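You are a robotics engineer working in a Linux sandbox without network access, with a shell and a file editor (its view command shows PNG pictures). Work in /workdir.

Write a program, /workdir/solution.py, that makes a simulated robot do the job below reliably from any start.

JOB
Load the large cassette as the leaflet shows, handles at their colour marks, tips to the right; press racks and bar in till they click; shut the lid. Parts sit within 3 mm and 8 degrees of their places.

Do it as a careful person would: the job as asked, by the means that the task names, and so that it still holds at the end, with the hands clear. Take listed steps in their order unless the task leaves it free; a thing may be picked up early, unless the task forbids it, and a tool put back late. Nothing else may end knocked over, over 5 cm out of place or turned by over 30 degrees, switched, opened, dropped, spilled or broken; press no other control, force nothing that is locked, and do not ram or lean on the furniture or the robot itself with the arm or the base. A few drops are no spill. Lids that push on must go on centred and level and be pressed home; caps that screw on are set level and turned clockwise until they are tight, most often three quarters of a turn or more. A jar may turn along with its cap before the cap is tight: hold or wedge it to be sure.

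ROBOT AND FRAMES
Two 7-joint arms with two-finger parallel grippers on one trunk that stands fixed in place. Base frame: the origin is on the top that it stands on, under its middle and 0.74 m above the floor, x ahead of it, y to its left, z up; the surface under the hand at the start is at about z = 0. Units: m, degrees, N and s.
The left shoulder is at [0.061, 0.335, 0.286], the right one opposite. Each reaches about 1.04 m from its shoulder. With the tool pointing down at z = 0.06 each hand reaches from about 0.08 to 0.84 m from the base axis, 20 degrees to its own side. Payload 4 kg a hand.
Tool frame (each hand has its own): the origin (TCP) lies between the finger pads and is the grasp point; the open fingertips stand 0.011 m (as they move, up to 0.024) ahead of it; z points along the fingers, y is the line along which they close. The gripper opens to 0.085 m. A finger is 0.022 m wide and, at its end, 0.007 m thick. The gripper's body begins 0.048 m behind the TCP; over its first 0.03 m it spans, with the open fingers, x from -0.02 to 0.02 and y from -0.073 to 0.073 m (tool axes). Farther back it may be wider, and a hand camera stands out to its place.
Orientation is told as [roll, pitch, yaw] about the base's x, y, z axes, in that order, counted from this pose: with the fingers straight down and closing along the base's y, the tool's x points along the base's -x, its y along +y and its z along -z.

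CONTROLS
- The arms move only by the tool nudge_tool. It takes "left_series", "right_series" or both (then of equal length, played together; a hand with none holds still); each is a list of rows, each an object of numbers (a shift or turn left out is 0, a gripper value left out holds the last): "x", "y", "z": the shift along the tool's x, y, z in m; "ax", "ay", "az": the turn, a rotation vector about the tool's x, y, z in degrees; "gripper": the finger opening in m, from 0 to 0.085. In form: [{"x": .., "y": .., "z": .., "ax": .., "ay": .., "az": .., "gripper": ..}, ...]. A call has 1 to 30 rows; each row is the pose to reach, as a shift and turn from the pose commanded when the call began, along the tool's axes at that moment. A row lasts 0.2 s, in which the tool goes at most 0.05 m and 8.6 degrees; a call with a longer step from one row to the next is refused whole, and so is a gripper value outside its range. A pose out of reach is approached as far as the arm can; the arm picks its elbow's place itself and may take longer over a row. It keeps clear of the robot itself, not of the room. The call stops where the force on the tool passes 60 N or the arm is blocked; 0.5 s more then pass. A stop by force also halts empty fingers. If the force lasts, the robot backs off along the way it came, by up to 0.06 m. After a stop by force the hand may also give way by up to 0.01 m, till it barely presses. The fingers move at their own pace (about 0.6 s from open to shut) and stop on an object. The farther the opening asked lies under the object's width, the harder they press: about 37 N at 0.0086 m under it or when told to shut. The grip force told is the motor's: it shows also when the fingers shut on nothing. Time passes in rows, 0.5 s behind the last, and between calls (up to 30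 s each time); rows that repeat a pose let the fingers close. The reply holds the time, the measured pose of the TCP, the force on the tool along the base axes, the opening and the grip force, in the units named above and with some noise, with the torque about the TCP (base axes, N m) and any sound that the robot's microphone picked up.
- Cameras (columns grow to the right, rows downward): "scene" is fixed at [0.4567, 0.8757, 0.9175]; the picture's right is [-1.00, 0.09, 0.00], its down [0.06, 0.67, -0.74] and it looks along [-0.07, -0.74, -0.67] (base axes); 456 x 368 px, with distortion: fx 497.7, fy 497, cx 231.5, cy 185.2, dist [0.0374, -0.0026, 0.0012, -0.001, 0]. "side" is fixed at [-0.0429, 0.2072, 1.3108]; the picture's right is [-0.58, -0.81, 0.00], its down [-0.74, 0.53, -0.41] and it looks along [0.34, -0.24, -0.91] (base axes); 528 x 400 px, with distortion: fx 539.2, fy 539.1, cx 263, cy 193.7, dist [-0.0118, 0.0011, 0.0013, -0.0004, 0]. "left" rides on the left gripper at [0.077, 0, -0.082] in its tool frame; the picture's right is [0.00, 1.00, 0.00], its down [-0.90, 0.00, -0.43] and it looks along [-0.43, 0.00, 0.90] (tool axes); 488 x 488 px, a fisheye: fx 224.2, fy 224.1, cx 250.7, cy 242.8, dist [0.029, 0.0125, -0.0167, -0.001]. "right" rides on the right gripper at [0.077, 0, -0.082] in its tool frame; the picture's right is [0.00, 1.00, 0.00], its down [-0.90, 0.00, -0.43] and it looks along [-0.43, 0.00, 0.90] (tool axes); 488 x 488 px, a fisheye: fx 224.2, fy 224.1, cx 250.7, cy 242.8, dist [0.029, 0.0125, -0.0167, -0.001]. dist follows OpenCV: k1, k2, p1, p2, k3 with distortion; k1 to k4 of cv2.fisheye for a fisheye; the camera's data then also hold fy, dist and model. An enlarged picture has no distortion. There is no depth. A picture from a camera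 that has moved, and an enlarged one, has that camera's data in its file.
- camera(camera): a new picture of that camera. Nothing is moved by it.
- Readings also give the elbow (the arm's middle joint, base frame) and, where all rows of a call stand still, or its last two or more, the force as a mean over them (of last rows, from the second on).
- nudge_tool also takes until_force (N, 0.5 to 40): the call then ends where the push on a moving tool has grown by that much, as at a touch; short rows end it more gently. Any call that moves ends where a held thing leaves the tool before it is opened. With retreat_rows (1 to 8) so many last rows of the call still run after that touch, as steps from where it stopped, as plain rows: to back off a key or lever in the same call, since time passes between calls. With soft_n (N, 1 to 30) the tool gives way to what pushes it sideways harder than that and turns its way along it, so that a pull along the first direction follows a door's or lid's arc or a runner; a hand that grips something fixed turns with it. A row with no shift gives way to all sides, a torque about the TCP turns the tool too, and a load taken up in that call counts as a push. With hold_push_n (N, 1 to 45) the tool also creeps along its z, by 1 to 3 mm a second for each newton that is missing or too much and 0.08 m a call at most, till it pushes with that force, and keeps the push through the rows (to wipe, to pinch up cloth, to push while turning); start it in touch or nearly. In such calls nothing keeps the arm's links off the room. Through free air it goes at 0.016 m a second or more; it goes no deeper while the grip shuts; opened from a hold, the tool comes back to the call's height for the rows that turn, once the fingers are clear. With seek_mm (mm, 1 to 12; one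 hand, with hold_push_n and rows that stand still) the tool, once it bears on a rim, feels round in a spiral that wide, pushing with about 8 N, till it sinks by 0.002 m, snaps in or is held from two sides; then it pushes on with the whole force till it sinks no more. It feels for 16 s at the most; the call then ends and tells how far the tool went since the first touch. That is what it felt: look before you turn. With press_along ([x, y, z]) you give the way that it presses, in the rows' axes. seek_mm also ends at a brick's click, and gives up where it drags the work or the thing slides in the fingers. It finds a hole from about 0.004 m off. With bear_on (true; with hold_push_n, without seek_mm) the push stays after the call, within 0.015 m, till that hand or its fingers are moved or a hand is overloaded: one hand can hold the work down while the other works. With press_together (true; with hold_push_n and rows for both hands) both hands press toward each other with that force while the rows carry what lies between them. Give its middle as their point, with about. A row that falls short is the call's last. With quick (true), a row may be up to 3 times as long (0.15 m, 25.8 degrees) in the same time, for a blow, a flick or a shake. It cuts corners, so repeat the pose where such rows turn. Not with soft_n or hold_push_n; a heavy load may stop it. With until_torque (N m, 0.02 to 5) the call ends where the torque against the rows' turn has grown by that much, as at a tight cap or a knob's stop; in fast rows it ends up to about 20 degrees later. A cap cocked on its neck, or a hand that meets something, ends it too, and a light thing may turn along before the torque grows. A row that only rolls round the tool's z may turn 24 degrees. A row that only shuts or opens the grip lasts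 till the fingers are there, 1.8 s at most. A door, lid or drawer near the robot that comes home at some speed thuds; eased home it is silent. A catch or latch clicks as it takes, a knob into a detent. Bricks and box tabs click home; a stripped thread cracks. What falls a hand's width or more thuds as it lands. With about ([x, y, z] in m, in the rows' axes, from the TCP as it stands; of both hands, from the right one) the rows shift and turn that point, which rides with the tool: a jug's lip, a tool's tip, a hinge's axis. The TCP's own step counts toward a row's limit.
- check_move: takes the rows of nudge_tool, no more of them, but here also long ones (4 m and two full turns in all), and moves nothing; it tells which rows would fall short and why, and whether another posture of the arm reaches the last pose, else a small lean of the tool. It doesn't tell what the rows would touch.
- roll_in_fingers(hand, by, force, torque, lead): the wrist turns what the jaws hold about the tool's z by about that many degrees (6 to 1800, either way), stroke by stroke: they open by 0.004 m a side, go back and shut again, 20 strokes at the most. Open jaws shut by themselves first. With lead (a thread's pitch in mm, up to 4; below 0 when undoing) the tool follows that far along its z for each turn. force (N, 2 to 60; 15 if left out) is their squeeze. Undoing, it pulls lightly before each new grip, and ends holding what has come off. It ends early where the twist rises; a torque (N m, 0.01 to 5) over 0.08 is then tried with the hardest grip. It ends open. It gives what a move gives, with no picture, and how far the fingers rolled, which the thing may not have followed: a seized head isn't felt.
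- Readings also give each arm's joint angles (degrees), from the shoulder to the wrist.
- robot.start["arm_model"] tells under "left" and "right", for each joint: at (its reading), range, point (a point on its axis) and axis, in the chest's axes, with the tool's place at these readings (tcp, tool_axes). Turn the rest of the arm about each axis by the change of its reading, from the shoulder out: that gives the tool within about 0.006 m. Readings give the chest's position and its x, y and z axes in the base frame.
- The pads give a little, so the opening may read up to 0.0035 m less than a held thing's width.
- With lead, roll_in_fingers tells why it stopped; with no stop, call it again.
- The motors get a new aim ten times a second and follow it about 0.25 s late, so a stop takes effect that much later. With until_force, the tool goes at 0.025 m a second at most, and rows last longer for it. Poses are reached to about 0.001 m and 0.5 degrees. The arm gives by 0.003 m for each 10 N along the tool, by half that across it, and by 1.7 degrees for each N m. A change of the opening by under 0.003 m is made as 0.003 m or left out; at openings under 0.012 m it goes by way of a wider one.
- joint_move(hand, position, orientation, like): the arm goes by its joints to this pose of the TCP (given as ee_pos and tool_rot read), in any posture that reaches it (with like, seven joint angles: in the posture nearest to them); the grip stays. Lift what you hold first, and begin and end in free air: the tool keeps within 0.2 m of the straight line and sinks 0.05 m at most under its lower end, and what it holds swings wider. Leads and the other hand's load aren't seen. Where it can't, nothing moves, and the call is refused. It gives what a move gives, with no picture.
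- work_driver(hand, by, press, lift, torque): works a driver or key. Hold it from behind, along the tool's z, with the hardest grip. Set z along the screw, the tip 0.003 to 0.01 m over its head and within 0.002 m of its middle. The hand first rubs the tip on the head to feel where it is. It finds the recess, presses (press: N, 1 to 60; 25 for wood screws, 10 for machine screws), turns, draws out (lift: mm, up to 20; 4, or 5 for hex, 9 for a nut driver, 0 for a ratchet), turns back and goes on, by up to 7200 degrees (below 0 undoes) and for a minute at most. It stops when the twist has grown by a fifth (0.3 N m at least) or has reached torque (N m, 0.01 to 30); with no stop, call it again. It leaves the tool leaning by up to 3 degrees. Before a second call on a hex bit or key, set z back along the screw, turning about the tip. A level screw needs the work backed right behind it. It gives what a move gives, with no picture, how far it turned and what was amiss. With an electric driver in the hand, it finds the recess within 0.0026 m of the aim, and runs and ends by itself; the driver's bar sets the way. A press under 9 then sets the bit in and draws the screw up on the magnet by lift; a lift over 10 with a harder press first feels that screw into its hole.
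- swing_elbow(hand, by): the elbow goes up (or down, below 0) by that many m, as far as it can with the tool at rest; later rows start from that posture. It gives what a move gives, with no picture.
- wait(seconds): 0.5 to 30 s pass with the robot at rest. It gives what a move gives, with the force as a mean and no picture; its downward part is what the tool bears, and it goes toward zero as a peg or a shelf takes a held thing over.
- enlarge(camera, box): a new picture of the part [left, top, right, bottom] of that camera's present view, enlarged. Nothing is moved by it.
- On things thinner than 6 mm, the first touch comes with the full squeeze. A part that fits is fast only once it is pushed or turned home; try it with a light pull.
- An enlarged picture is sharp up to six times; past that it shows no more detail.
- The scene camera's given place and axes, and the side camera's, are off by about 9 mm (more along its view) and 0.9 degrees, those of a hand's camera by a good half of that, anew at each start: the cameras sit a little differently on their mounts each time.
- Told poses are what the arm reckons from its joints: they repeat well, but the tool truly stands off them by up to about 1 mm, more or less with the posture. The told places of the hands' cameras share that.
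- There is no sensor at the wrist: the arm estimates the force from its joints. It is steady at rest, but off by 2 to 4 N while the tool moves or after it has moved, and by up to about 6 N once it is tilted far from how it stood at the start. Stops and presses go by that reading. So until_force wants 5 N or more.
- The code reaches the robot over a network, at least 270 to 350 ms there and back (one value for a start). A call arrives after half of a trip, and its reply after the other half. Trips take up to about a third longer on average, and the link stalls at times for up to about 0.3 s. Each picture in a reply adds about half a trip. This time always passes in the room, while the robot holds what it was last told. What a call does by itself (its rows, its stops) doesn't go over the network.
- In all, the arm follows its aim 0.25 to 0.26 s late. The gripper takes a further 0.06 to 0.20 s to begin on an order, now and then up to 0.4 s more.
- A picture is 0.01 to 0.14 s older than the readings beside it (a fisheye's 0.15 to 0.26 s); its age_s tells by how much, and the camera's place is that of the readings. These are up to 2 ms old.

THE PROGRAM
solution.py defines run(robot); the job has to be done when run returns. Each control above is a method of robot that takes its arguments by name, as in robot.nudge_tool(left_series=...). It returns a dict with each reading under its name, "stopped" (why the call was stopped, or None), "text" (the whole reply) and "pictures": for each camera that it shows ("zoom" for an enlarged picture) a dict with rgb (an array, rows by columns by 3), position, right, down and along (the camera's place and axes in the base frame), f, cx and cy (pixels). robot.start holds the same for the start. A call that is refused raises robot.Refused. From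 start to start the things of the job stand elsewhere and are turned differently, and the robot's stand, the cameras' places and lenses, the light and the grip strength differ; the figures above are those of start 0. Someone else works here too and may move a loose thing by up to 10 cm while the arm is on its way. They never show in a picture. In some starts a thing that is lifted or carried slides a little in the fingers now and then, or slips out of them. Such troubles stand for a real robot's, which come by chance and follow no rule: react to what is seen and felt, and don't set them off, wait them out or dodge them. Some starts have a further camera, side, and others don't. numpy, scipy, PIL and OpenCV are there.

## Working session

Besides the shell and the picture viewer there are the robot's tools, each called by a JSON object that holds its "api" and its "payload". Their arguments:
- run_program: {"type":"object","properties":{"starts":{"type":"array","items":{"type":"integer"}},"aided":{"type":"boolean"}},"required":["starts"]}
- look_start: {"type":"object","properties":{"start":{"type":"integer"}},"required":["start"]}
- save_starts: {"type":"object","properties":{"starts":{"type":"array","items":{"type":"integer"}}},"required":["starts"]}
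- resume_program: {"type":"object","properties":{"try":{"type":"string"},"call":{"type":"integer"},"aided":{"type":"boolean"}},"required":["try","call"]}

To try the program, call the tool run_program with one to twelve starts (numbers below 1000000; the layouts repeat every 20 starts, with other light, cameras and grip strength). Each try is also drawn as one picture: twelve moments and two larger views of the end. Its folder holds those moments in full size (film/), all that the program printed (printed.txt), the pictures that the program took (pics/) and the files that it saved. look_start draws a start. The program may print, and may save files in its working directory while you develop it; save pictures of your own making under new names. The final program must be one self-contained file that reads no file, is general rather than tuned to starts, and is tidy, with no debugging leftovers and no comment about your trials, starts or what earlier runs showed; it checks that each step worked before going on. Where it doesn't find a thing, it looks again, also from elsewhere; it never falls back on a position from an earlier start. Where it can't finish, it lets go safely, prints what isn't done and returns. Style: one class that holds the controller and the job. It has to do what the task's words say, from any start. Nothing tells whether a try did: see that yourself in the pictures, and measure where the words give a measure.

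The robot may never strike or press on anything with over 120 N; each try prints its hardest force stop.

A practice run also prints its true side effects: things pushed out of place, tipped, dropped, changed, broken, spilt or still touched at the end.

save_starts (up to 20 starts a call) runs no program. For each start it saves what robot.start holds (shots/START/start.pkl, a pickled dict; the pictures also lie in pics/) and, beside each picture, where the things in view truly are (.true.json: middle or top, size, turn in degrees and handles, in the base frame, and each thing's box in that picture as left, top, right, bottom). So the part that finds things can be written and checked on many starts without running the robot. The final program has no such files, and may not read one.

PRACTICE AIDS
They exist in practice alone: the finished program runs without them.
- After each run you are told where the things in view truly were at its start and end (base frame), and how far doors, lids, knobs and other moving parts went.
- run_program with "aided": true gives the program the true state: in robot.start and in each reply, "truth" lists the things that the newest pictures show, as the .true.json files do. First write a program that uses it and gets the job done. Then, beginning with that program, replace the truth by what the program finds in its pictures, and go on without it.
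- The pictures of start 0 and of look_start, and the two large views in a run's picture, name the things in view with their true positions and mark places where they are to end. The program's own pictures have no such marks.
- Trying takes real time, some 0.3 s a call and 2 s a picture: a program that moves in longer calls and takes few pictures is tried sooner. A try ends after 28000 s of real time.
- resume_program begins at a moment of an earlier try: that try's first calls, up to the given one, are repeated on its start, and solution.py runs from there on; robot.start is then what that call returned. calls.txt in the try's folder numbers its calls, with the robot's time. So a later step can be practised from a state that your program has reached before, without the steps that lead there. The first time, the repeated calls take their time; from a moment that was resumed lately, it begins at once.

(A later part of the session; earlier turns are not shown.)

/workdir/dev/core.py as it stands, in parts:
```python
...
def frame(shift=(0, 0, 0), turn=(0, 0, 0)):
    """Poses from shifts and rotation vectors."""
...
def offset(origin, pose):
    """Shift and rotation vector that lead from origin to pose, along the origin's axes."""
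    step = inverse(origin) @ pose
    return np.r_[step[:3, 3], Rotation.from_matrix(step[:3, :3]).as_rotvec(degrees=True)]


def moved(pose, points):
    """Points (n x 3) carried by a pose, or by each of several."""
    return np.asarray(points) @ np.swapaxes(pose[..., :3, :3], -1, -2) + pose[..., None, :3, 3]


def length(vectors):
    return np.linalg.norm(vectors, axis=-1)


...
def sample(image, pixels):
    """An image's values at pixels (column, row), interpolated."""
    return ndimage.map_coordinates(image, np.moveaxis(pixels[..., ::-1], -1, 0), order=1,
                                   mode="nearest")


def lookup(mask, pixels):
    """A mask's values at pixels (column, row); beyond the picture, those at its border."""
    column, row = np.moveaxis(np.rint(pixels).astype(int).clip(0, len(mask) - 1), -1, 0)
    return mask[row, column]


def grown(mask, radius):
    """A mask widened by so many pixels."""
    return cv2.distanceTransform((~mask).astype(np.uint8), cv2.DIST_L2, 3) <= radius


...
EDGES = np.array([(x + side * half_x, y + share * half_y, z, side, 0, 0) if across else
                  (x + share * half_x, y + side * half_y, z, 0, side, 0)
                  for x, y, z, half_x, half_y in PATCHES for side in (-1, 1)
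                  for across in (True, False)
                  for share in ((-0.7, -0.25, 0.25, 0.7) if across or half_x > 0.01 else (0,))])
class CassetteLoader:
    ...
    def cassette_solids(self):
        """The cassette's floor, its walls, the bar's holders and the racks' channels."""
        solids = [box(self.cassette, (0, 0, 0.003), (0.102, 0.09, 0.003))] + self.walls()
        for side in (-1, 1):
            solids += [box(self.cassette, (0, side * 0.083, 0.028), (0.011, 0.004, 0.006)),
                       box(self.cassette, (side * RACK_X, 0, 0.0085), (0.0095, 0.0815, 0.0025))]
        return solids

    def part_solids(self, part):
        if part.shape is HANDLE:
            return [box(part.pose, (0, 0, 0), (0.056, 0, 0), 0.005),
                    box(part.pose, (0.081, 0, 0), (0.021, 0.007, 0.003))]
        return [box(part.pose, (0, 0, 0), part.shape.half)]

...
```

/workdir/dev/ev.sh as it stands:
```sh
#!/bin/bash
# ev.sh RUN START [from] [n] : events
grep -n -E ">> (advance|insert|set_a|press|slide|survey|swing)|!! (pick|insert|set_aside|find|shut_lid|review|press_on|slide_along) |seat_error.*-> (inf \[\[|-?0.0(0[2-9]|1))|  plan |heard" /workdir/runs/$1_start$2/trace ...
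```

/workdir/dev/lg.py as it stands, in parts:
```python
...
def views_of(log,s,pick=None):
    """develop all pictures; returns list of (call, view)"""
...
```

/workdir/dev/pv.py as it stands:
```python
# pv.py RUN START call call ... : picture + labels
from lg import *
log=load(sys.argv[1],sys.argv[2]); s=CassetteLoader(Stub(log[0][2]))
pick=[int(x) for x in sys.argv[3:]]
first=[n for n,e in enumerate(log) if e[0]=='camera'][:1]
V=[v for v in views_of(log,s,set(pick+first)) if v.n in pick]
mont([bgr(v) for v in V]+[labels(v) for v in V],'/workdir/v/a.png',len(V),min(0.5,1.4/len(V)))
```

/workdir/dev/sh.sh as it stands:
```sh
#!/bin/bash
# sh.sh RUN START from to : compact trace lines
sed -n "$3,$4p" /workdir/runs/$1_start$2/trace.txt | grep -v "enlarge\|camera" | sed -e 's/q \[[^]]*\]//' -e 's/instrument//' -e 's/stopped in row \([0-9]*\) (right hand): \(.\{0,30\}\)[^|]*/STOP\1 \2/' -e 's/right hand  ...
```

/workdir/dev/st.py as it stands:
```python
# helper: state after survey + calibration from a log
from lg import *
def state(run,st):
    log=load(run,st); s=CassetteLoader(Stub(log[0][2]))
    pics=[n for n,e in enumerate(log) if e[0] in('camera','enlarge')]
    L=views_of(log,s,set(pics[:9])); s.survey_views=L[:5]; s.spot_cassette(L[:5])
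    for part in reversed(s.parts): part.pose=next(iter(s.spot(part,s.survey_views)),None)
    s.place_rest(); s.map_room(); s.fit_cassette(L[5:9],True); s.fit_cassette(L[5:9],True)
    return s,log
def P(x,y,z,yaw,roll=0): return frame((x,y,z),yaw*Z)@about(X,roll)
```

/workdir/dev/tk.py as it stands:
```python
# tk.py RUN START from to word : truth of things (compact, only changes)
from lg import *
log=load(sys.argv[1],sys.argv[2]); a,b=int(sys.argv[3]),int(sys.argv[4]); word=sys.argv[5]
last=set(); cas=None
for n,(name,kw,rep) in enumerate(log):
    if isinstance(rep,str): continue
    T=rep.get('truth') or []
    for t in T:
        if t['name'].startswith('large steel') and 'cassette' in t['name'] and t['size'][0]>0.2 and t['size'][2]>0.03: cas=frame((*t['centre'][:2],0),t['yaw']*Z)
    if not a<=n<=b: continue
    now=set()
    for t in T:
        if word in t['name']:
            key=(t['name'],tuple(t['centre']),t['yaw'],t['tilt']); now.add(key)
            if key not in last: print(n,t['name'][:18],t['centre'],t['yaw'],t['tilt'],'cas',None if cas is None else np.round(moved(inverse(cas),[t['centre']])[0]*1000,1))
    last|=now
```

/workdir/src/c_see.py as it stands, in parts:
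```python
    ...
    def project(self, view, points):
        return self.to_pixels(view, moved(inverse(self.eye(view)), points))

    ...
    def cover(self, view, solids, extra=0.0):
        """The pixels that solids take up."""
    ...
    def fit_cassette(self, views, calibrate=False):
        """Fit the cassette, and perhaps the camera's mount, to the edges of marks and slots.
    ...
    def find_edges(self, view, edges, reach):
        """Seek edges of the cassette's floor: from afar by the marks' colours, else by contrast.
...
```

```bash
cd /workdir/dev; for s in 6 11; do grep -n -B7 "!! insert the cassette" ../runs/016_start$s/trace.txt | grep -v nudge | cut -c1-140; done; ./ev.sh 016 6 0 26; ./ev.sh 016 12 0 22
```

```text
62-#40 enlarge [84, 48, 414, 378]
63-   check_grasp  -> . in tool P(-0.0038 0.0008 -0.0276 y-0.5 p-40.1 r0.1) ov=0.89/1.00
64-   fit_cassette  -> 0.4676 P(0.3493 -0.1966 0.0000 y-169.8 p0.0 r0.0) 
65:  !! insert the cassette is no longer where it was
--
244->> insert []
246-#156 swing t=305 [0.557, -0.2254, 0.0897] [-0.3, 17.3, 140.1] F [-0.5, -1.5, -2.0] g 0.012 q [29, 37, 13, 103, 13, 32, -70] right hand o
248-#158 enlarge [84, 48, 414, 378]
249-   check_grasp  -> . in tool P(-0.0020 0.0010 -0.0272 y0.3 p19.8 r-0.0) ov=0.92/1.00
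250-   fit_cassette  -> 0.5341 P(0.3502 -0.1963 0.0000 y-169.3 p0.0 r0.0) 
251:  !! insert the cassette is no longer where it was
548->> insert []
552-#315 enlarge [89, 49, 419, 379]
553-   check_grasp  -> . in tool P(-0.0011 0.0004 -0.0254 y-0.0 p-30.1 r0.1) ov=0.95/1.00
554-   fit_cassette  -> 0.5000 P(0.2566 -0.0985 0.0000 y176.7 p0.0 r0.0) 
555:  !! insert the cassette is no longer where it was
4:>> survey []
35:>> advance [first rack P(.279 -.353 .009 y153 p-2 r178)]
45: plan c=4 seat .037 y90 r0 roll=0 g=P(-.015 .000 .023 y180 p-40 r180) 
57:>> insert []
65: !! insert the cassette is no longer where it was
75:>> set_aside []
87:>> advance [first rack P(.405 .070 .008 y90 p0 r0)]
96: plan c=0 seat -.037 y-90 r0 roll=0 g=P(.000 .000 .022 y180 p0 r180) 
107:>> insert []
118:#75 heard: snap
130:>> advance [second rack P(.279 -.522 .004 y-158 p-0 r-0)]
140: plan c=7 seat=None roll=-90 g=P(-.004 -.024 .000 y170 p-0 r90) 
152:>> set_aside []
162:>> advance [second rack P(.370 -.420 .006 y165 p0 r-90)]
171: plan c=0 seat=None roll=-18 g=P(-.000 -.021 .018 y90 p80 r180) 
184:>> set_aside []
195:>> advance [second rack P(.615 -.490 .008 y165 p0 r0)]
204: plan c=2 seat .037 y-90 r0 roll=0 g=P(.004 .000 .023 y180 p10 r180) 
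210: !! pick the second rack is no longer where it was
223:>> advance [second rack P(.617 -.485 .008 y164 p-0 r0)]
233: plan c=3 seat .037 y-90 r0 roll=0 g=P(.008 .000 .024 y180 p20 r180) 
244:>> insert []
251: !! insert the cassette is no longer where it was
261:>> set_aside []
271:>> advance [second rack P(.405 .070 .008 y-90 p0 r0)]
280: plan c=0 seat .037 y-90 r0 roll=0 g=P(.004 .000 .023 y-0 p-10 r180) 
4:>> survey []
35:>> advance [first rack P(.363 -.245 -.002 y-175 p1 r-0)]
44: plan c=0 seat .037 y-90 r0 roll=0 g=P(.000 .000 .022 y180 p0 r180) 
55:>> insert []
66:#43 heard: snap
78:>> advance [second rack P(.329 -.334 .005 y-148 p-0 r-0)]
87: plan c=0 seat=None roll=-18 g=P(-.000 -.021 .018 y90 p80 r180) 
97: !! pick stopped in row 6 (right hand): the held thing left the tool; the commanded pose is now the measured one
108:>> advance [second rack P(.335 -.335 .010 y-148 p0 r0)]
118: plan c=2 seat=None roll=-18 g=P(-.000 -.021 .018 y90 p80 r180) 
130:>> set_aside []
141:>> advance [second rack P(.650 -.350 .008 y-150 p0 r0)]
150: plan c=1 seat -.037 y90 r0 roll=0 g=P(.004 .000 .023 y180 p10 r180) 
162:>> insert []
175:#114 heard: snap
188:>> advance [black P(.281 .132 .005 y110 p-2 r0)]
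202: plan c=2 seat -.015 y0 r-7 roll=0 g=P(.010 .008 .016 y180 p0 r-152) 
213:>> insert []
235:>> advance [black P(.257 -.177 .019 y7 p-0 r0)]
246: off black [[-0.3,0.4,0.8,0.1,4.6,-1.9]] 
247: plan c=2 seat -.015 y0 r0 roll=0 g=P(-.003 .010 .018 y9 p17 r150) 
259:>> insert []
```

```bash
cd /workdir/dev; cat > t19.py <<'EOF'
from st import *
import re
rng=np.random.default_rng(0)
def scores(s,v):
    a=s.fit_cassette([v])
    clutter=s.cassette_solids()[1:]+[so for p in s.parts if p.pose is not None for so in s.part_solids(p)]
    hid=grown(v.blind,6)|s.cover(v,clutter,0.0005)
    E=EDGES[~lookup(hid,s.project(v,moved(s.cassette,EDGES[:,:3])))]
    pts,px,nm=s.find_edges(v,E,0.0012)
    err=((s.project(v,moved(s.cassette,pts))-px)*nm).sum(1); fine=length(nm)<0.0005
    b=(abs(err[fine])<0.0005).sum()/max(fine.sum(),40)
    tr=s.project(v,moved(s.cassette,E[:,None,:3]+np.array([-0.002,0.002])[:,None]*E[:,None,3:]))
    col=np.stack([sample(v.rgb[...,c],tr) for c in range(3)],-1); d=col[:,1]-col[:,0]
    con=np.where(E[:,0]<-0.065,length(d),d.sum(1))/col[:,1].sum(1)
    return a,b,(con>0.12).sum()/max(len(E),60),len(E)
R=[];W=[]
for st in sys.argv[2:]:
    run=sys.argv[1]; s,log=state(run,st)
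    for p in s.parts: p.pose=None
    tr=open(f'/workdir/runs/{run}_start{st}/trace.txt').read().split('\n')
    for i,l in enumerate(tr):
        m=re.search(r'fit_cassette  -> (\S+) P\((\S+) (\S+) \S+ y(\S+)',l)
        if m and 'check_grasp' in tr[i-1]:
            n=int(re.match(r'#(\d+)',tr[i-2])[1]); v=views_of(log,s,{n})[0]
            c=frame((float(m[2]),float(m[3]),0),float(m[4])*Z)
            for p in s.parts: p.pose=None
            racks=[t for t in v.truth if t['name']=='notched rack']
            for p,t in zip(s.racks,racks): p.pose=frame(t['centre'],(t['yaw']+90)*Z)
            for p in s.instruments:
                for t in v.truth:
                    if t['name'].startswith(p.colour+' ') and max(t.get('size',[0]))>0.15 and min(t['size'])<0.02: p.pose=frame(t['centre'],t['yaw']*Z)@frame(-0.018*X)
            s.cassette=c; R.append(scores(s,v))
            a=rng.uniform(0,6.28); s.cassette=c@frame(rng.uniform(0.02,0.07)*np.array([np.cos(a),np.sin(a),0]),rng.uniform(-8,8)*Z); w=scores(s,v)
            if length(offset(c,s.cassette)[:3])>0.003: W.append(w)
print('right',np.percentile(R,[0,5,25,50],axis=0).T.round(2)); print('wrong',np.percentile(W,[50,75,95,100],axis=0).T.round(2),len(W))
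EOF
(python t19.py 016 4 6 11 & python t19.py 016 10 12 13; wait)
```

```text
right [[  0.48   0.52   0.67   0.73]
 [  0.     0.16   0.72   0.8 ]
 [  0.76   0.79   0.98   0.99]
 [ 60.    89.   165.5  213.  ]]
wrong [[  0.32   0.34   0.39   0.45]
 [  0.29   0.37   0.42   0.43]
 [  0.19   0.22   0.32   0.36]
 [190.   224.5  281.   290.  ]] 31
right [[  0.67   0.75   0.86   0.93]
 [  0.65   0.78   0.89   0.97]
 [  0.79   0.85   0.99   1.  ]
 [117.   126.25 148.5  221.5 ]]
wrong [[  0.34   0.4    0.42   0.45]
 [  0.31   0.38   0.42   0.42]
 [  0.2    0.24   0.3    0.32]
 [166.   231.25 292.2  303.  ]] 28
```

```bash
cd /workdir/dev; ./sh.sh 016 6 195 235 150 | grep -v "find\|^#1[34]"; python tk.py 016 6 115 150 rack;  python pv.py 016 6 128 130 134
```

```text
>> advance [second rack P(0.6150 -0.4900 0.0088 y165.0 p0.0 r0.0)]
#127 t=252 [0.615,-0.4146,0.1464] [0.0,0.1,89.9] F [-2.7,-1.5,-2.2] g 0.0185  
   measure second rack P(0.6172 -0.4859 0.0088 y164.6 p-0.0 r-0.0) -> True  ov=0.91/1.00
#129 t=254 [0.6678,-0.3753,0.1461] [0.2,0.1,120.0] F [-0.6,-3.7,-1.7] g 0.0185  
   measure second rack P(0.6175 -0.4859 0.0088 y164.6 p-0.0 r0.0) -> True  ov=0.91/1.00
   seat_error second rack P(0.6175 -0.4859 0.0088 y164.6 p-0.0 r0.0) -> inf [] 
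   plan second rack P(0.6175 -0.4859 0.0088 y164.6 p-0.0 r0.0) -> plan c=2.2 seat=P(0.0370 0.0000 0.0148 y-90.0 p0.0 r0.0) roll=0 g=P(0.0042 0.0000 0.
>> pick [second rack P(0.6175 -0.4859 0.0088 y164.6 p-0.0 r0.0)]
  !! pick the second rack is no longer where it was
  !! advance the second rack is no longer where it was
>> review []
   fit_cassette  -> 0.6877 P(0.3493 -0.1939 0.0000 y-169.3 p0.0 r0.0) 
>> advance [second rack P(0.6175 -0.4859 0.0088 y164.6 p-0.0 r0.0)]
   spot second rack P(0.6175 -0.4859 0.0088 y164.6 p-0.0 r0.0) -> [P(0.7016 -0.4425 0.0075 y164.3 p-0.3 r-0.3)]  
   measure second rack P(0.7011 -0.4428 0.0088 y164.4 p0.0 r-0.0) -> True  ov=0.89/1.00
   measure second rack P(0.7013 -0.4430 0.0088 y164.4 p-0.0 r-0.0) -> True  ov=0.91/1.00
   seat_error second rack P(0.7013 -0.4430 0.0088 y164.4 p-0.0 r-0.0) -> inf [] 
   plan second rack P(0.7013 -0.4430 0.0088 y164.4 p-0.0 r-0.0) -> plan c=3.6 seat=P(0.0370 0.0000 0.0148 y-90.0 p0.0 r0.0) roll=0 g=P(0.0082 0.0000 0
>> pick [second rack P(0.7013 -0.4430 0.0088 y164.4 p-0.0 r-0.0)]
115 notched rack [0.369, -0.419, 0.006] 75.0 90 cas [ 24.1 223.5   6. ]
115 notched rack [0.386, -0.188, 0.015] -169.0 0 cas [-36.7  -0.   15. ]
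116 notched rack [0.369, -0.419, 0.006] -30.0 90 cas [ 24.1 223.5   6. ]
117 notched rack [0.366, -0.425, 0.059] -44.0 90 cas [ 28.2 228.8  59. ]
118 notched rack [0.366, -0.425, 0.058] -47.0 90 cas [ 28.2 228.8  58. ]
119 notched rack [0.615, -0.489, 0.07] 75.0 20 cas [-204.   339.2   70. ]
120 notched rack [0.615, -0.49, 0.07] 75.0 20 cas [-203.8  340.1   70. ]
122 notched rack [0.616, -0.49, 0.023] 75.0 21 cas [-204.8  340.3   23. ]
123 notched rack [0.617, -0.489, 0.011] 75.0 21 cas [-206.   339.5   11. ]
124 notched rack [0.618, -0.484, 0.009] 75.0 0 cas [-207.9  334.8    9. ]
131 notched rack [0.664, -0.462, 0.009] 75.0 0 cas [-257.3  322.     9. ]
132 notched rack [0.7, -0.444, 0.009] 75.0 0 cas [-296.1  311.2    9. ]
```

View /workdir/v/a.png

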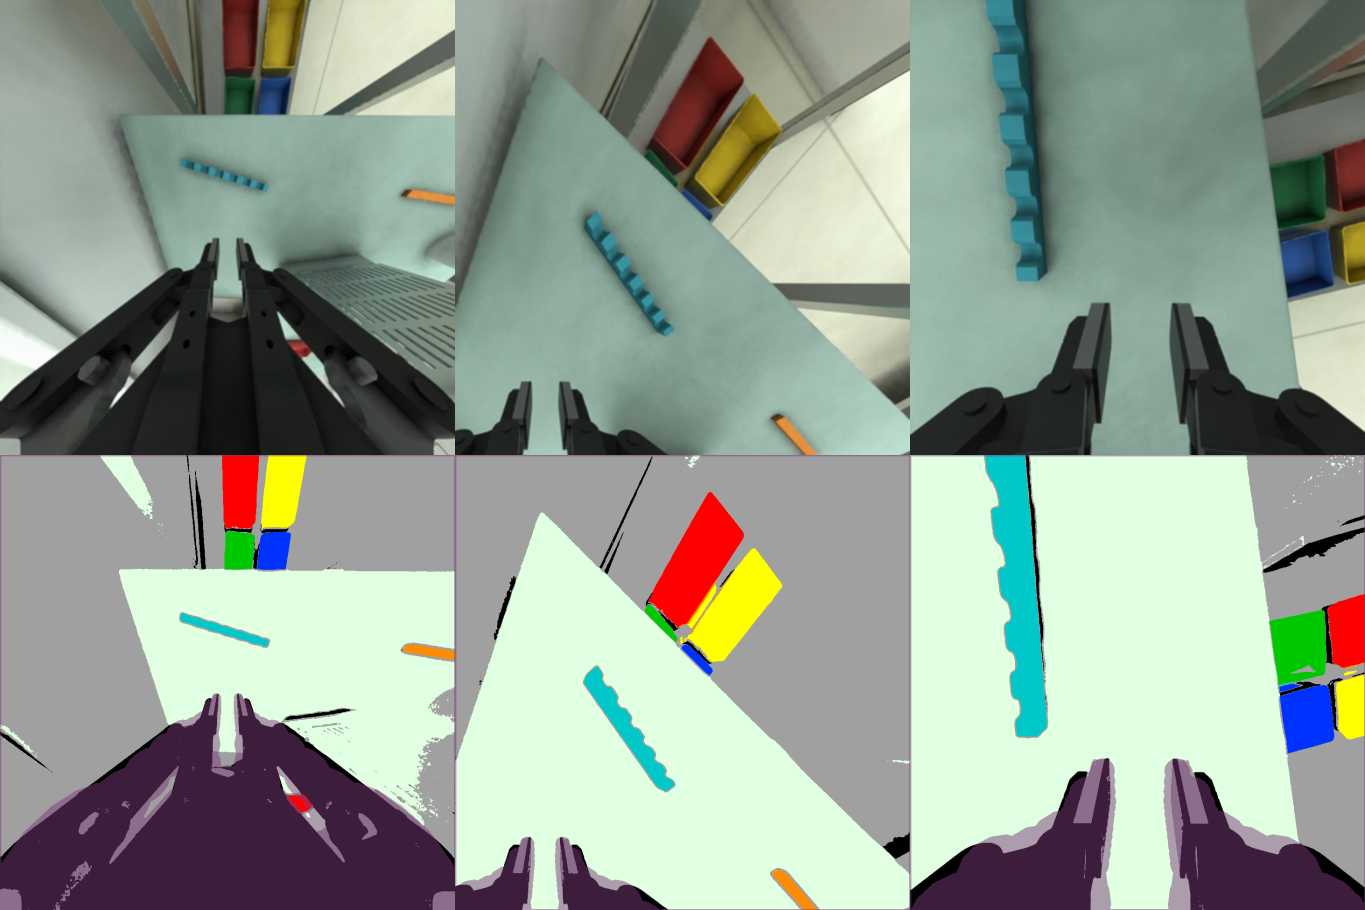

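```bash
cd /workdir; wc -l src/*.py; cat src/c_see.py
```

```text
  204 src/a_head.py
  354 src/b_arm.py
  440 src/c_see.py
  141 src/d_find.py
  123 src/e_plan.py
  206 src/f_do.py
  130 src/g_job.py
 1598 total

    # ------------------------------------------------------------------ pictures

    @staticmethod
    def told_eye(picture):
        eye = frame(picture["position"])
        axes = np.array([picture[axis] for axis in ("right", "down", "along")]).T
        eye[:3, :3] = Rotation.from_matrix(axes).as_matrix()
        return eye

    def fisheye_radius(self, angle):
        """Distance from a fisheye picture's centre, in focal lengths, of a ray (in radians)."""
        angle = np.minimum(angle, 1.3)
        return angle * np.polyval(np.r_[self.lens["dist"][::-1], 1], angle ** 2)

    def to_pixels(self, view, rays):
        aside = length(rays[..., :2])
        if view.fisheye:
            scale = self.fisheye_radius(np.arctan2(aside, rays[..., 2])) / np.maximum(aside, 1e-9)
        else:
            scale = 1 / np.maximum(rays[..., 2], 0.2 * aside + 1e-9)
        return view.centre + view.focal * rays[..., :2] * scale[..., None]

    def eye(self, view):
        return view.told @ self.mount_error

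    def project(self, view, points):
        return self.to_pixels(view, moved(inverse(self.eye(view)), points))

    def unproject(self, view, pixels, height):
        """Where the rays through pixels meet a level plane."""
        rays = (pixels - view.centre) / view.focal
        if view.fisheye:
            angles = np.linspace(0, 1.25, 200)
            rays = unit(rays) * np.tan(np.interp(length(rays), self.fisheye_radius(angles),
                                                 angles))[:, None]
        eye = self.eye(view)
        rays = np.c_[rays, np.ones(len(rays))] @ eye[:3, :3].T
        return eye[:3, 3] + rays * ((height - eye[2, 3]) / np.minimum(rays[:, 2], -0.05))[:, None]

    def pixel_size(self, view, point):
        """The length that one pixel spans at a point."""
        ray = moved(inverse(self.eye(view)), [point])[0]
        return max(length(ray) if view.fisheye else ray[2], 0.02) / view.focal

    def look(self, points=None):
        """A picture from the hand camera: its whole view, or enlarged to hold the points."""
        if points is None:
            picture = self.robot.camera(camera="right")["pictures"]["right"]
        else:
            lens = SimpleNamespace(told=self.tool @ self.mount, fisheye=True, focal=self.lens["f"],
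                                   centre=np.array([self.lens["cx"], self.lens["cy"]]))
            pixels = self.project(lens, points)
            pixels = lens.centre + (pixels - lens.centre).clip(-200, (200, 130))
            half = np.clip(np.ptp(pixels, axis=0).max() / 2 + 14, 45, 165)
            middle = ((pixels.min(0) + pixels.max(0)) / 2).clip(half + 20, 467 - half)
            frame_box = np.r_[middle - half, middle + half].round().astype(int).tolist()
            picture = self.robot.enlarge(camera="right", box=frame_box)["pictures"]["zoom"]
        return self.develop(picture)

    def develop(self, picture):
        """A picture at twice its size, with its colours named and what blocks it marked."""
        rgb = picture["rgb"].astype(np.float32) / 255
        if self.balance is None:
            hue, saturation, value = cv2.split(cv2.cvtColor(rgb, cv2.COLOR_RGB2HSV))
            table = (abs(hue - 140) < 60) & (abs(saturation - 0.2) < 0.14) & (value > 0.35)
            self.balance = (TABLE_RGB / np.median(rgb[table], axis=0)).astype(np.float32)
        rgb = cv2.resize(cv2.GaussianBlur(rgb, (0, 0), 0.5) * self.balance, (976, 976),
                         interpolation=cv2.INTER_CUBIC).clip(0)
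        zoom = 976 / len(picture["rgb"])
        view = SimpleNamespace(rgb=rgb, told=self.told_eye(picture), focal=zoom * picture["f"],
                               centre=zoom * (np.array([picture["cx"], picture["cy"]]) + 0.5) - 0.5,
                               fisheye=picture.get("model") == "fisheye")
        blind = np.ones(rgb.shape[:2], np.uint8)
        blind[3:-3, 3:-3] = 0
        if view.fisheye:
            blind[length(np.indices(blind.shape).T - view.centre[::-1]).T > 1.05 * view.focal] = 1
        balls = self.hand_balls(self.reading["right_grip_width"])
        rays = moved(inverse(self.mount @ self.mount_error), balls[:, :3])
        for ray, radius in zip(rays, 1.1 * balls[:, 3] + 0.0012):
            if ray[2] > 0.5 * radius:
                across = unit(np.cross(ray, X))
                rim = ray + radius * RING @ np.array([across, unit(np.cross(ray, across))])
                cv2.fillConvexPoly(blind, self.to_pixels(view, rim).astype(np.int32), 1)
        view.blind = blind > 0
        hue, saturation, value = cv2.split(cv2.cvtColor(rgb, cv2.COLOR_RGB2HSV))
        value = value / np.percentile(value[~view.blind][::7], 75)
        view.masks = {name: (abs(wrap(hue - middle)) < 14) & (saturation > least) & (value > 0.15)
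                      for name, (middle, least) in HUES.items()}
        view.masks["black"] = (value < 0.4) & (saturation < 0.3)
        view.table = (abs(hue - 150) < 14) & (abs(saturation - 0.17) < 0.06) & (value > 0.45)
        return view

    def cover(self, view, solids, extra=0.0):
        """The pixels that solids take up."""
        mask = np.zeros(view.blind.shape, np.uint8)
        for solid in solids:
            ends = corners(solid, extra)
            edges = np.linspace(ends[:, None], ends, 5).reshape(-1, 3)
            cv2.fillConvexPoly(mask, cv2.convexHull(self.project(view, edges).astype(np.int32)), 1)
        return mask > 0

    def blocked(self, view):
        """The pixels where the hand or the lid hides the table."""
        if self.cassette is None:
            return view.blind
        return view.blind | self.cover(view, [self.lid_solid()])

    def go_see(self, points, distance, away_from=()):
        """Bring the camera to where it sees all the points well from about that distance.

        It keeps to one side, across the points' length, of the places of the views away_from.
        """
        middle = points.mean(0)
        shifts = np.linspace(-0.6, 0.6, 7) * distance
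        spots = grid(shifts, shifts, np.array([1, 1.2, 1.5, 1.9]) * distance, [0], [0],
                     np.arange(0, 360, 30))
        spots[:, :3] += middle
        poses = self.poses_at(spots)
        poses[:, :3, 3] -= poses[:, :3, :3] @ self.mount[:3, 3]
        eyes = spots[:, None, :3]
        rays = unit((points - eyes) @ poses[:, :3, :3])
        hidden = ((rays @ self.mount[:3, 2] < 0.66) | (-rays[..., 0] > 0.53 * rays[..., 2]))
        if self.cassette is not None:
            lid = self.lid_solid()
            near, far = moved(inverse(lid.pose), eyes), moved(inverse(lid.pose), points)
            crossing = far + (near - far) * (far[:, 2] / (far[:, 2] - near[..., 2]))[..., None]
            hidden |= (near[..., 2] * far[:, 2] < 0) & (abs(crossing) < lid.half + 0.008).all(-1)
        costs = (20 * hidden.mean(1) + 3 * length(spots[:, :3] - middle) / distance
                 + 4 * length(spots[:, :2] - middle[:2]) / distance
                 + 2 * length(poses[:, :3, 3] - self.tool[:3, 3]) + (self.twist(poses) / 130) ** 4
                 + abs(self.twist(poses) - self.twist(self.tool)) / 150)
        across = np.linalg.svd((points - middle)[:, :2])[2][1]
        for view in away_from:
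            costs += 10 * (abs((spots[:, :2] - view.told[:2, 3]) @ across) < 0.28 * distance)
        costs += 50 * (self.room_distance(poses[:, :3, 3]) < 0.03)
        stage = poses, self.laden_balls(), self.solids(without=self.held)
        self.travel(poses[self.easiest(costs, [stage], 0.015)[0]])

    # ------------------------------------------------------------------ finding the parts

    def silhouette(self, view, shape, pose):
        mask = np.zeros(view.blind.shape, np.uint8)
        pixels = np.rint(16 * self.project(view, moved(pose, shape.vertices))).astype(np.int32)
        for face in shape.faces:
            cv2.fillPoly(mask, [pixels[face]], 1, shift=4)
        if shape is HANDLE and (inverse(pose) @ self.eye(view))[0, 3] > shape.half[0]:
            mask[self.silhouette(view, COLLAR, pose) > 0] = 0
        return mask

    def overlap(self, part, pose, view, mask, blocked):
        """How well a part covers the coloured pixels about it (0 to 1), and how much is in view."""
        outline = self.silhouette(view, part.shape, pose)
        left, top, width, height = cv2.boundingRect(outline)
        reach = int(min(0.006 / self.pixel_size(view, pose[:3, 3]), 60)) + 1
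        window = np.s_[max(top - reach, 0):top + height + reach,
                       max(left - reach, 0):left + width + reach]
        inside, clear = outline[window] > 0, ~blocked[window]
        spill = (mask[window] & grown(inside, reach) & ~inside).sum()
        spill *= 0.4 if part.colour == "black" else 1
        spine = moved(pose, np.outer(np.linspace(-1, 1, 21), part.shape.half * X))
        return ((inside & mask[window]).sum() / max((inside & clear).sum() + spill, 1),
                1 - lookup(blocked, self.project(view, spine)).mean())

    def layer(self, part, pose, view):
        """A view, with the pixels that may show a part near a pose and those that tell nothing."""
        blocked = view.blind if part is self.held or part.shape is TAB else self.blocked(view)
        blocked = blocked | self.cover(view, self.lookalikes(part), 0.001)
        mask = view.masks[part.colour]
        if part.colour == "black":
            # Slots and most shadows are as dark as the handle, but narrower.
            radius = 0.003 / self.pixel_size(view, pose[:3, 3])
            mask = mask & grown(~grown(~(mask | blocked), radius), radius)
        return view, mask & ~blocked, blocked

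    def best_slide(self, part, pose, layers, slide):
        """The shift along a part, up to slide either way, that lays its length on its colour."""
        places, shifts = np.arange(-0.18, 0.18, 0.00025), np.linspace(-slide, slide, 81)
        rear, front = (end(part.shape.vertices[:, 0]) + shifts[:, None] for end in (min, max))
        scores = -abs(shifts)
        for view, _, blocked in layers:
            pixels = self.project(view, moved(pose, np.outer(places, X)))
            votes = (2.0 * lookup(view.masks[part.colour], pixels) - 1) * ~lookup(blocked, pixels)
            eye = (inverse(pose) @ self.eye(view))[:3, 3]
            slant = abs(places - eye[0]) * 0.004 / length(eye[1:])
            if part.shape is HANDLE:
                slant[(places > 0) & (places < eye[0])] *= -1  # The steel collar hides that end.
            covered = (places + slant > rear) & (places - slant < front)
            scores += covered @ (votes * length(np.gradient(pixels, axis=0)))
        return shifts[scores.argmax()]

    def fit(self, part, guess, views, slack, slide=0.0):
        """Fit a part's outline to its colour in the views, from a guess.

        The guess may be off along the part by the length slide, and else by about slack (three
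        shifts and three turns). Returns the pose, its overlap and the share of it in view.
        """
        layers = [self.layer(part, guess, view) for view in views]
        fields = []
        for view, mask, blocked in layers:
            outside, inside = (cv2.distanceTransform(side.astype(np.uint8), cv2.DIST_L2, 5)
                               for side in (~mask, mask | blocked))
            field = np.where(mask, 0.5 - inside, outside - 0.5).clip(-300, 300)
            fields.append(cv2.GaussianBlur(field, (0, 0), 1) * self.pixel_size(view, guess[:3, 3]))

        def misfit(change):
            trial, fringe = guess @ frame(change[:3], change[3:6]), change[6]
            return np.concatenate([sample(field, self.project(view, moved(trial, rim))) + fringe
                                   for view, field, rim in zip(views, fields, rims)])

        if part.shape is HANDLE:
            # Its outline tells nothing of its roll, and less of its place along x than its ends do.
            slack = np.multiply(slack, (0.01, 1, 1, 0.01, 1, 1))
        step, pose = np.zeros(7), guess
        for noise in (0.004, 0.002, 0.001, 0.0005, 0.0003):
            if noise == 0.002:
                guess = guess @ frame((step[0] + self.best_slide(part, pose, layers, slide)) * X)
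                step[0] = 0
                pose = guess @ frame(step[:3], step[3:6])
            rims = []
            for view, _, blocked in layers:
                outline = cv2.morphologyEx(self.silhouette(view, part.shape, pose),
                                           cv2.MORPH_GRADIENT, np.ones((3, 3))) > 0
                pixels = self.project(view, moved(pose, part.shape.rims))
                rims.append(part.shape.rims[lookup(outline & ~grown(blocked, 4), pixels)])
            step = settle(misfit, np.r_[slack, 0.0004], noise, step)
            pose = guess @ frame(step[:3], step[3:6])
        if part.shape is HANDLE:
            pose = pose @ frame(self.best_slide(part, pose, layers, 0.004) * X)
        overlaps, shares = np.array([self.overlap(part, pose, *layer) for layer in layers]).T
        return pose, np.average(overlaps, weights=shares + 1e-6), shares.mean()

    def lookalikes(self, part):
        """What may be mistaken for a part, or hide it."""
        others = [self.bar] if part.shape is HANDLE else self.racks if part.shape is RACK else []
        solids = [solid for other in others if other is not part and other.pose is not None
                  and (part.shape is RACK or other.seat is not None)
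                  for solid in self.part_solids(other)]
        if part.shape is HANDLE:
            row = ROWS[self.marks.index(part.colour)]
            solids.append(box(self.cassette, (MARK_X, row, FLOOR), (0.013, 0.008, 0.0005)))
        if part.colour == "black":
            solids += self.walls()
        return solids

    def blobs(self, view, mask, height, least, most):
        """Patches of a mask whose area lies between least and most, as points on a level plane."""
        count, labels, stats, middles = cv2.connectedComponentsWithStats(mask.astype(np.uint8))
        for label, middle in enumerate(self.unproject(view, middles[1:], height), 1):
            area = stats[label, cv2.CC_STAT_AREA] * self.pixel_size(view, middle) ** 2
            if least < area < most and length(middle[:2] - view.told[:2, 3]) < view.told[2, 3]:
                yield self.unproject(view, np.argwhere(labels == label)[:, ::-1], height)

    def sightings(self, part, view):
        """Poses and overlaps of the things in a view that look like a part."""
        mask = view.masks[part.colour] & ~self.blocked(view)
        mask &= ~self.cover(view, self.lookalikes(part), 0.002)
        for points in self.blobs(view, mask, 0.012, 3e-4, 5e-3):
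            spread, axes = np.linalg.eigh(np.cov(points[:, :2].T))
            width, extent = np.sqrt(12 * spread.clip(0))
            if extent > max(3 * width, 0.045) and extent < 0.24:
                guess = frame(points.mean(0), bearing(axes[:, 1]) * Z)
                slide = abs(part.shape.half[0] - extent / 2) + 0.004
                yield self.fit_loose(part, guess, [view], 0.012, slide)

    def fit_loose(self, part, guess, views, shift, slide):
        """Fit a part that may lie on any of its sides, and be off by about shift from a guess."""
        slack = (shift, shift, shift, 1, 4, 4)
        rolls = (0, 90, -90, 180)[:4 if part.shape is RACK else 2 if part.shape is BAR else 1]
        return max((self.fit(part, guess @ about(X, roll), views, slack, slide) for roll in rolls),
                   key=lambda fitted: fitted[1])

    def spot(self, part, views):
        """Where in the views a part may lie: up to three poses, the likeliest first."""
        akin = [other.pose[:3, 3] for other in self.parts
                if other.shape is part.shape and other.pose is not None
                and (other is part or part.shape is HANDLE)]
        found = [(overlap * min(1, 0.3 + share), pose) for view in views
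                 for pose, overlap, share in self.sightings(part, view)
                 if -0.02 < pose[2, 3] < 0.07 and overlap > 0.5]
        twins = [solid for rack in self.racks if rack.pose is not None and rack.seat is None
                 and part.shape is RACK and rack is not part for solid in self.part_solids(rack)]
        poses = []
        for _, pose in sorted(found, key=lambda entry: min(
                [length(entry[1][:3, 3] - spot) for spot in akin], default=0) - entry[0]):
            if part.shape is HANDLE and part.pose is not None and pose[:3, 0] @ part.pose[:3, 0] < 0:
                pose = pose @ about(Z, 180)
            if (all(length(pose[:2, 3] - other[:2, 3]) > 0.03 for other in poses)
                    and self.distance(pose[:3, 3], twins) > 0.025):
                poses.append(pose)
        return poses[:3]

    @staticmethod
    def attitude(part, pose):
        """The quarter turn about its length in which a part lies; 0 is upright."""
        roll = 90 * round(roll_of(pose) / 90)
        return roll if part.shape is RACK else roll % 180 if part.shape is BAR else 0

    @staticmethod
    def level_slack(pose):
        """How far a part may be from a guess whose height and tilt are known."""
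        upward = abs(pose[2, :3])
        return np.r_[0.006 * (1.001 - upward), 4 * (upward + 0.001)]

    def measure(self, part, views, search=False, least_share=0.3):
        """Refine a loose part's pose from close views; False if it isn't about there.

        A part that seems to lie level on the table, the rest or its seat is taken to do so.
        """
        pose, overlap, share = self.fit_loose(part, part.pose, views, 0.006, 0.012)
        for guess in self.spot(part, views)[:1] if search and overlap < 0.9 else ():
            rival = self.fit_loose(part, guess, views, 0.006, 0)
            near = length(rival[0][:2, 3] - pose[:2, 3]) < 0.05
            if rival[1] > overlap + 0.03 and (near or overlap < 0.7):
                pose, overlap, share = rival
        level = about(Z, bearing(pose[:3, 0])) @ about(X, self.attitude(part, pose))
        height = min((abs(level[2, :3]) @ part.shape.half, part.seat_height),
                     key=lambda height: abs(height - pose[2, 3]))
        sunken = moved(pose, part.shape.vertices)[:, 2].min() < -0.003
        if sunken or (abs(height - pose[2, 3]) < 0.006 and abs(pose[2, 0]) < 0.06):
            level[:3, 3] = *pose[:2, 3], height
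            laid = self.fit(part, level, views, self.level_slack(level))
            if sunken or laid[1] > overlap - 0.06:
                pose, overlap, share = laid
        found = overlap > 0.62 and share > least_share
        if found:
            part.pose = pose @ about(X, -roll_of(pose) if part.shape is HANDLE else 0)
        return found

    def find_tip(self, part, views):
        """Turn an instrument's frame round if its steel tip shows at the other end."""
        contrasts = []
        for end in (1, -1):
            strip = grid(end * np.arange(0.063, 0.083, 0.001), np.arange(-12, 13) * 0.0006, [0])
            seen = []
            for view in views:
                pixels = self.project(view, moved(part.pose, strip)).reshape(-1, 25, 2)
                colours = np.stack([sample(plane, pixels) for plane in cv2.split(view.rgb)], -1)
                ridge = np.minimum(length(colours[:, 7:18] - colours[:, :11]),
                                   length(colours[:, 7:18] - colours[:, 14:]))
                if lookup(self.blocked(view), pixels).mean() < 0.3:
                    seen.append(np.median(ridge.max(1)))
            contrasts.append(np.mean(seen or [0.065]))
        if contrasts[1] > max(1.5 * contrasts[0], 0.06):
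            part.pose = part.pose @ about(Z, 180)

    # ------------------------------------------------------------------ finding the cassette

    def spot_cassette(self, views):
        """Find the row of colour marks, and with it the cassette and the marks' order."""
        marks = grid(MARK_X + np.array([-0.008, 0, 0.008]), ROWS, (-0.004, 0.004))
        marks = np.c_[marks[:, 0], marks[:, 1] + marks[:, 2], np.full(36, FLOOR)]
        gaps = grid([MARK_X], np.arange(-4, 5) * 0.025, [FLOOR])
        floor = grid(np.linspace(-0.05, 0.08, 6), ROWS, [FLOOR])
        best = 0
        for view in views:
            spots = []
            for colour in HANDLE_COLOURS[1:]:
                for points in self.blobs(view, view.masks[colour] & ~view.blind, FLOOR, 1e-4, 3e-3):
                    points = points[::len(points) // 400 + 1]
                    crowd = np.exp(-(length(points[:, None] - points) / 0.012) ** 2).sum(1)
                    spots.append(points[crowd.argmax()])
            poses = [frame(first * (1, 1, 0), (bearing(second - first) - 90) * Z)
                     @ frame((-MARK_X, -row, 0))
                     for first, second in itertools.permutations(spots, 2)
                     if 0.04 < length(second - first) < 0.135 for row in ROWS[:4]]
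            if not poses:
                continue
            poses = np.array(poses)
            masks = np.stack([view.masks[colour] & ~view.blind for colour in HANDLE_COLOURS], -1)
            shares = lookup(masks, self.project(view, moved(poses, marks)))
            shares = shares.reshape(-1, 3, 6, 2, 6).mean((1, 3))
            scores = (np.minimum(shares.max(1).sum(1), shares.max(2).sum(1))
                      - 3 * lookup(masks, self.project(view, moved(poses, gaps))).any(-1).mean(1)
                      - 3 * lookup(view.table, self.project(view, moved(poses, floor))).mean(1))
            index = scores.argmax()
            if scores[index] > max(best, 3):
                best, self.cassette = scores[index], poses[index]
                order = max(itertools.permutations(range(6)),
                            key=lambda colours: shares[index, range(6), colours].sum())
                if not any(part.done for part in self.parts):
                    self.marks = tuple(HANDLE_COLOURS[colour] for colour in order)
        return best > 0

    def fit_cassette(self, views, calibrate=False):
        """Fit the cassette, and perhaps the camera's mount, to the edges of marks and slots.

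        Returns the share of the edges in view that then fit.
        """
        clutter = [solid for part in self.parts if part.pose is not None
                   for solid in self.part_solids(part)] + self.cassette_solids()[1:]
        slack = (0.01, 0.01, 5) + ((0.005, 0.005, 0.008, 0.7, 0.7, 0.7) if calibrate else ())
        cassette, mount_error, step = self.cassette, self.mount_error, np.zeros(len(slack))

        def misfit(change):
            self.cassette = cassette @ frame((change[0], change[1], 0), change[2] * Z)
            if calibrate:
                self.mount_error = mount_error @ frame(change[3:6], change[6:])
            return np.concatenate([((self.project(view, moved(self.cassette, points)) - pixels)
                                    * normals).sum(1) for view, points, pixels, normals in found])

        hidden = [grown(view.blind, 6) | self.cover(view, clutter, 0.0005) for view in views]
        for reach in (0.016, 0.006, 0.002, 0.0012):
            found = []
            for view, mask in zip(views, hidden):
                edges = EDGES[~lookup(mask, self.project(view, moved(self.cassette, EDGES[:, :3])))]
                found.append((view,) + self.find_edges(view, edges, reach))
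            step = settle(misfit, slack, reach / 6, step)
            errors = misfit(step)
        return (abs(errors) < 0.0005).sum() / max(len(errors), 60)

    def find_edges(self, view, edges, reach):
        """Seek edges of the cassette's floor: from afar by the marks' colours, else by contrast.

        Returns their points, their pixels, and normals that turn pixel differences into lengths.
        """
        offsets = np.linspace(-reach, reach, 25)
        tracks = self.project(view, moved(self.cassette, edges[:, None, :3]
                                          + offsets[:, None] * edges[:, None, 3:]))
        on_mark = edges[:, :1] < -0.065
        if reach > 0.003:
            rows = abs(edges[:, 1:2] - ROWS).argmin(1)
            inside = np.array([lookup(view.masks[colour], tracks) & (colour != "black")
                               for colour in self.marks])[rows, range(len(edges))]
            strength = -np.gradient(1.0 * inside, axis=1) * on_mark
        else:
            colours = np.stack([sample(view.rgb[..., channel], tracks) for channel in range(3)], -1)
            slopes = np.gradient(colours, axis=1)
            strength = np.where(on_mark, length(slopes), slopes.sum(-1))
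        strength = ndimage.gaussian_filter1d(strength, 1, axis=1)
        rows, peak = np.arange(len(edges)), strength[:, 1:-1].argmax(1) + 1
        before, top, after = (strength[rows, peak + shift] for shift in (-1, 0, 1))
        fine = ((after - before) / np.maximum(2 * (2 * top - before - after), 1e-6)).clip(-1, 1)
        stride = (tracks[:, -1] - tracks[:, 0]) / 24
        along = self.project(view, moved(self.cassette, edges[:, :3]
                                         + 1e-4 * np.cross(edges[:, 3:], Z))) - tracks[:, 12]
        normals = along[:, ::-1] * (1, -1)
        normals *= (reach / 12 / ((normals * stride).sum(1) + 1e-12))[:, None]
        pixels = tracks[rows, peak] + fine[:, None] * stride
        return edges[top > 0, :3], pixels[top > 0], normals[top > 0]
```

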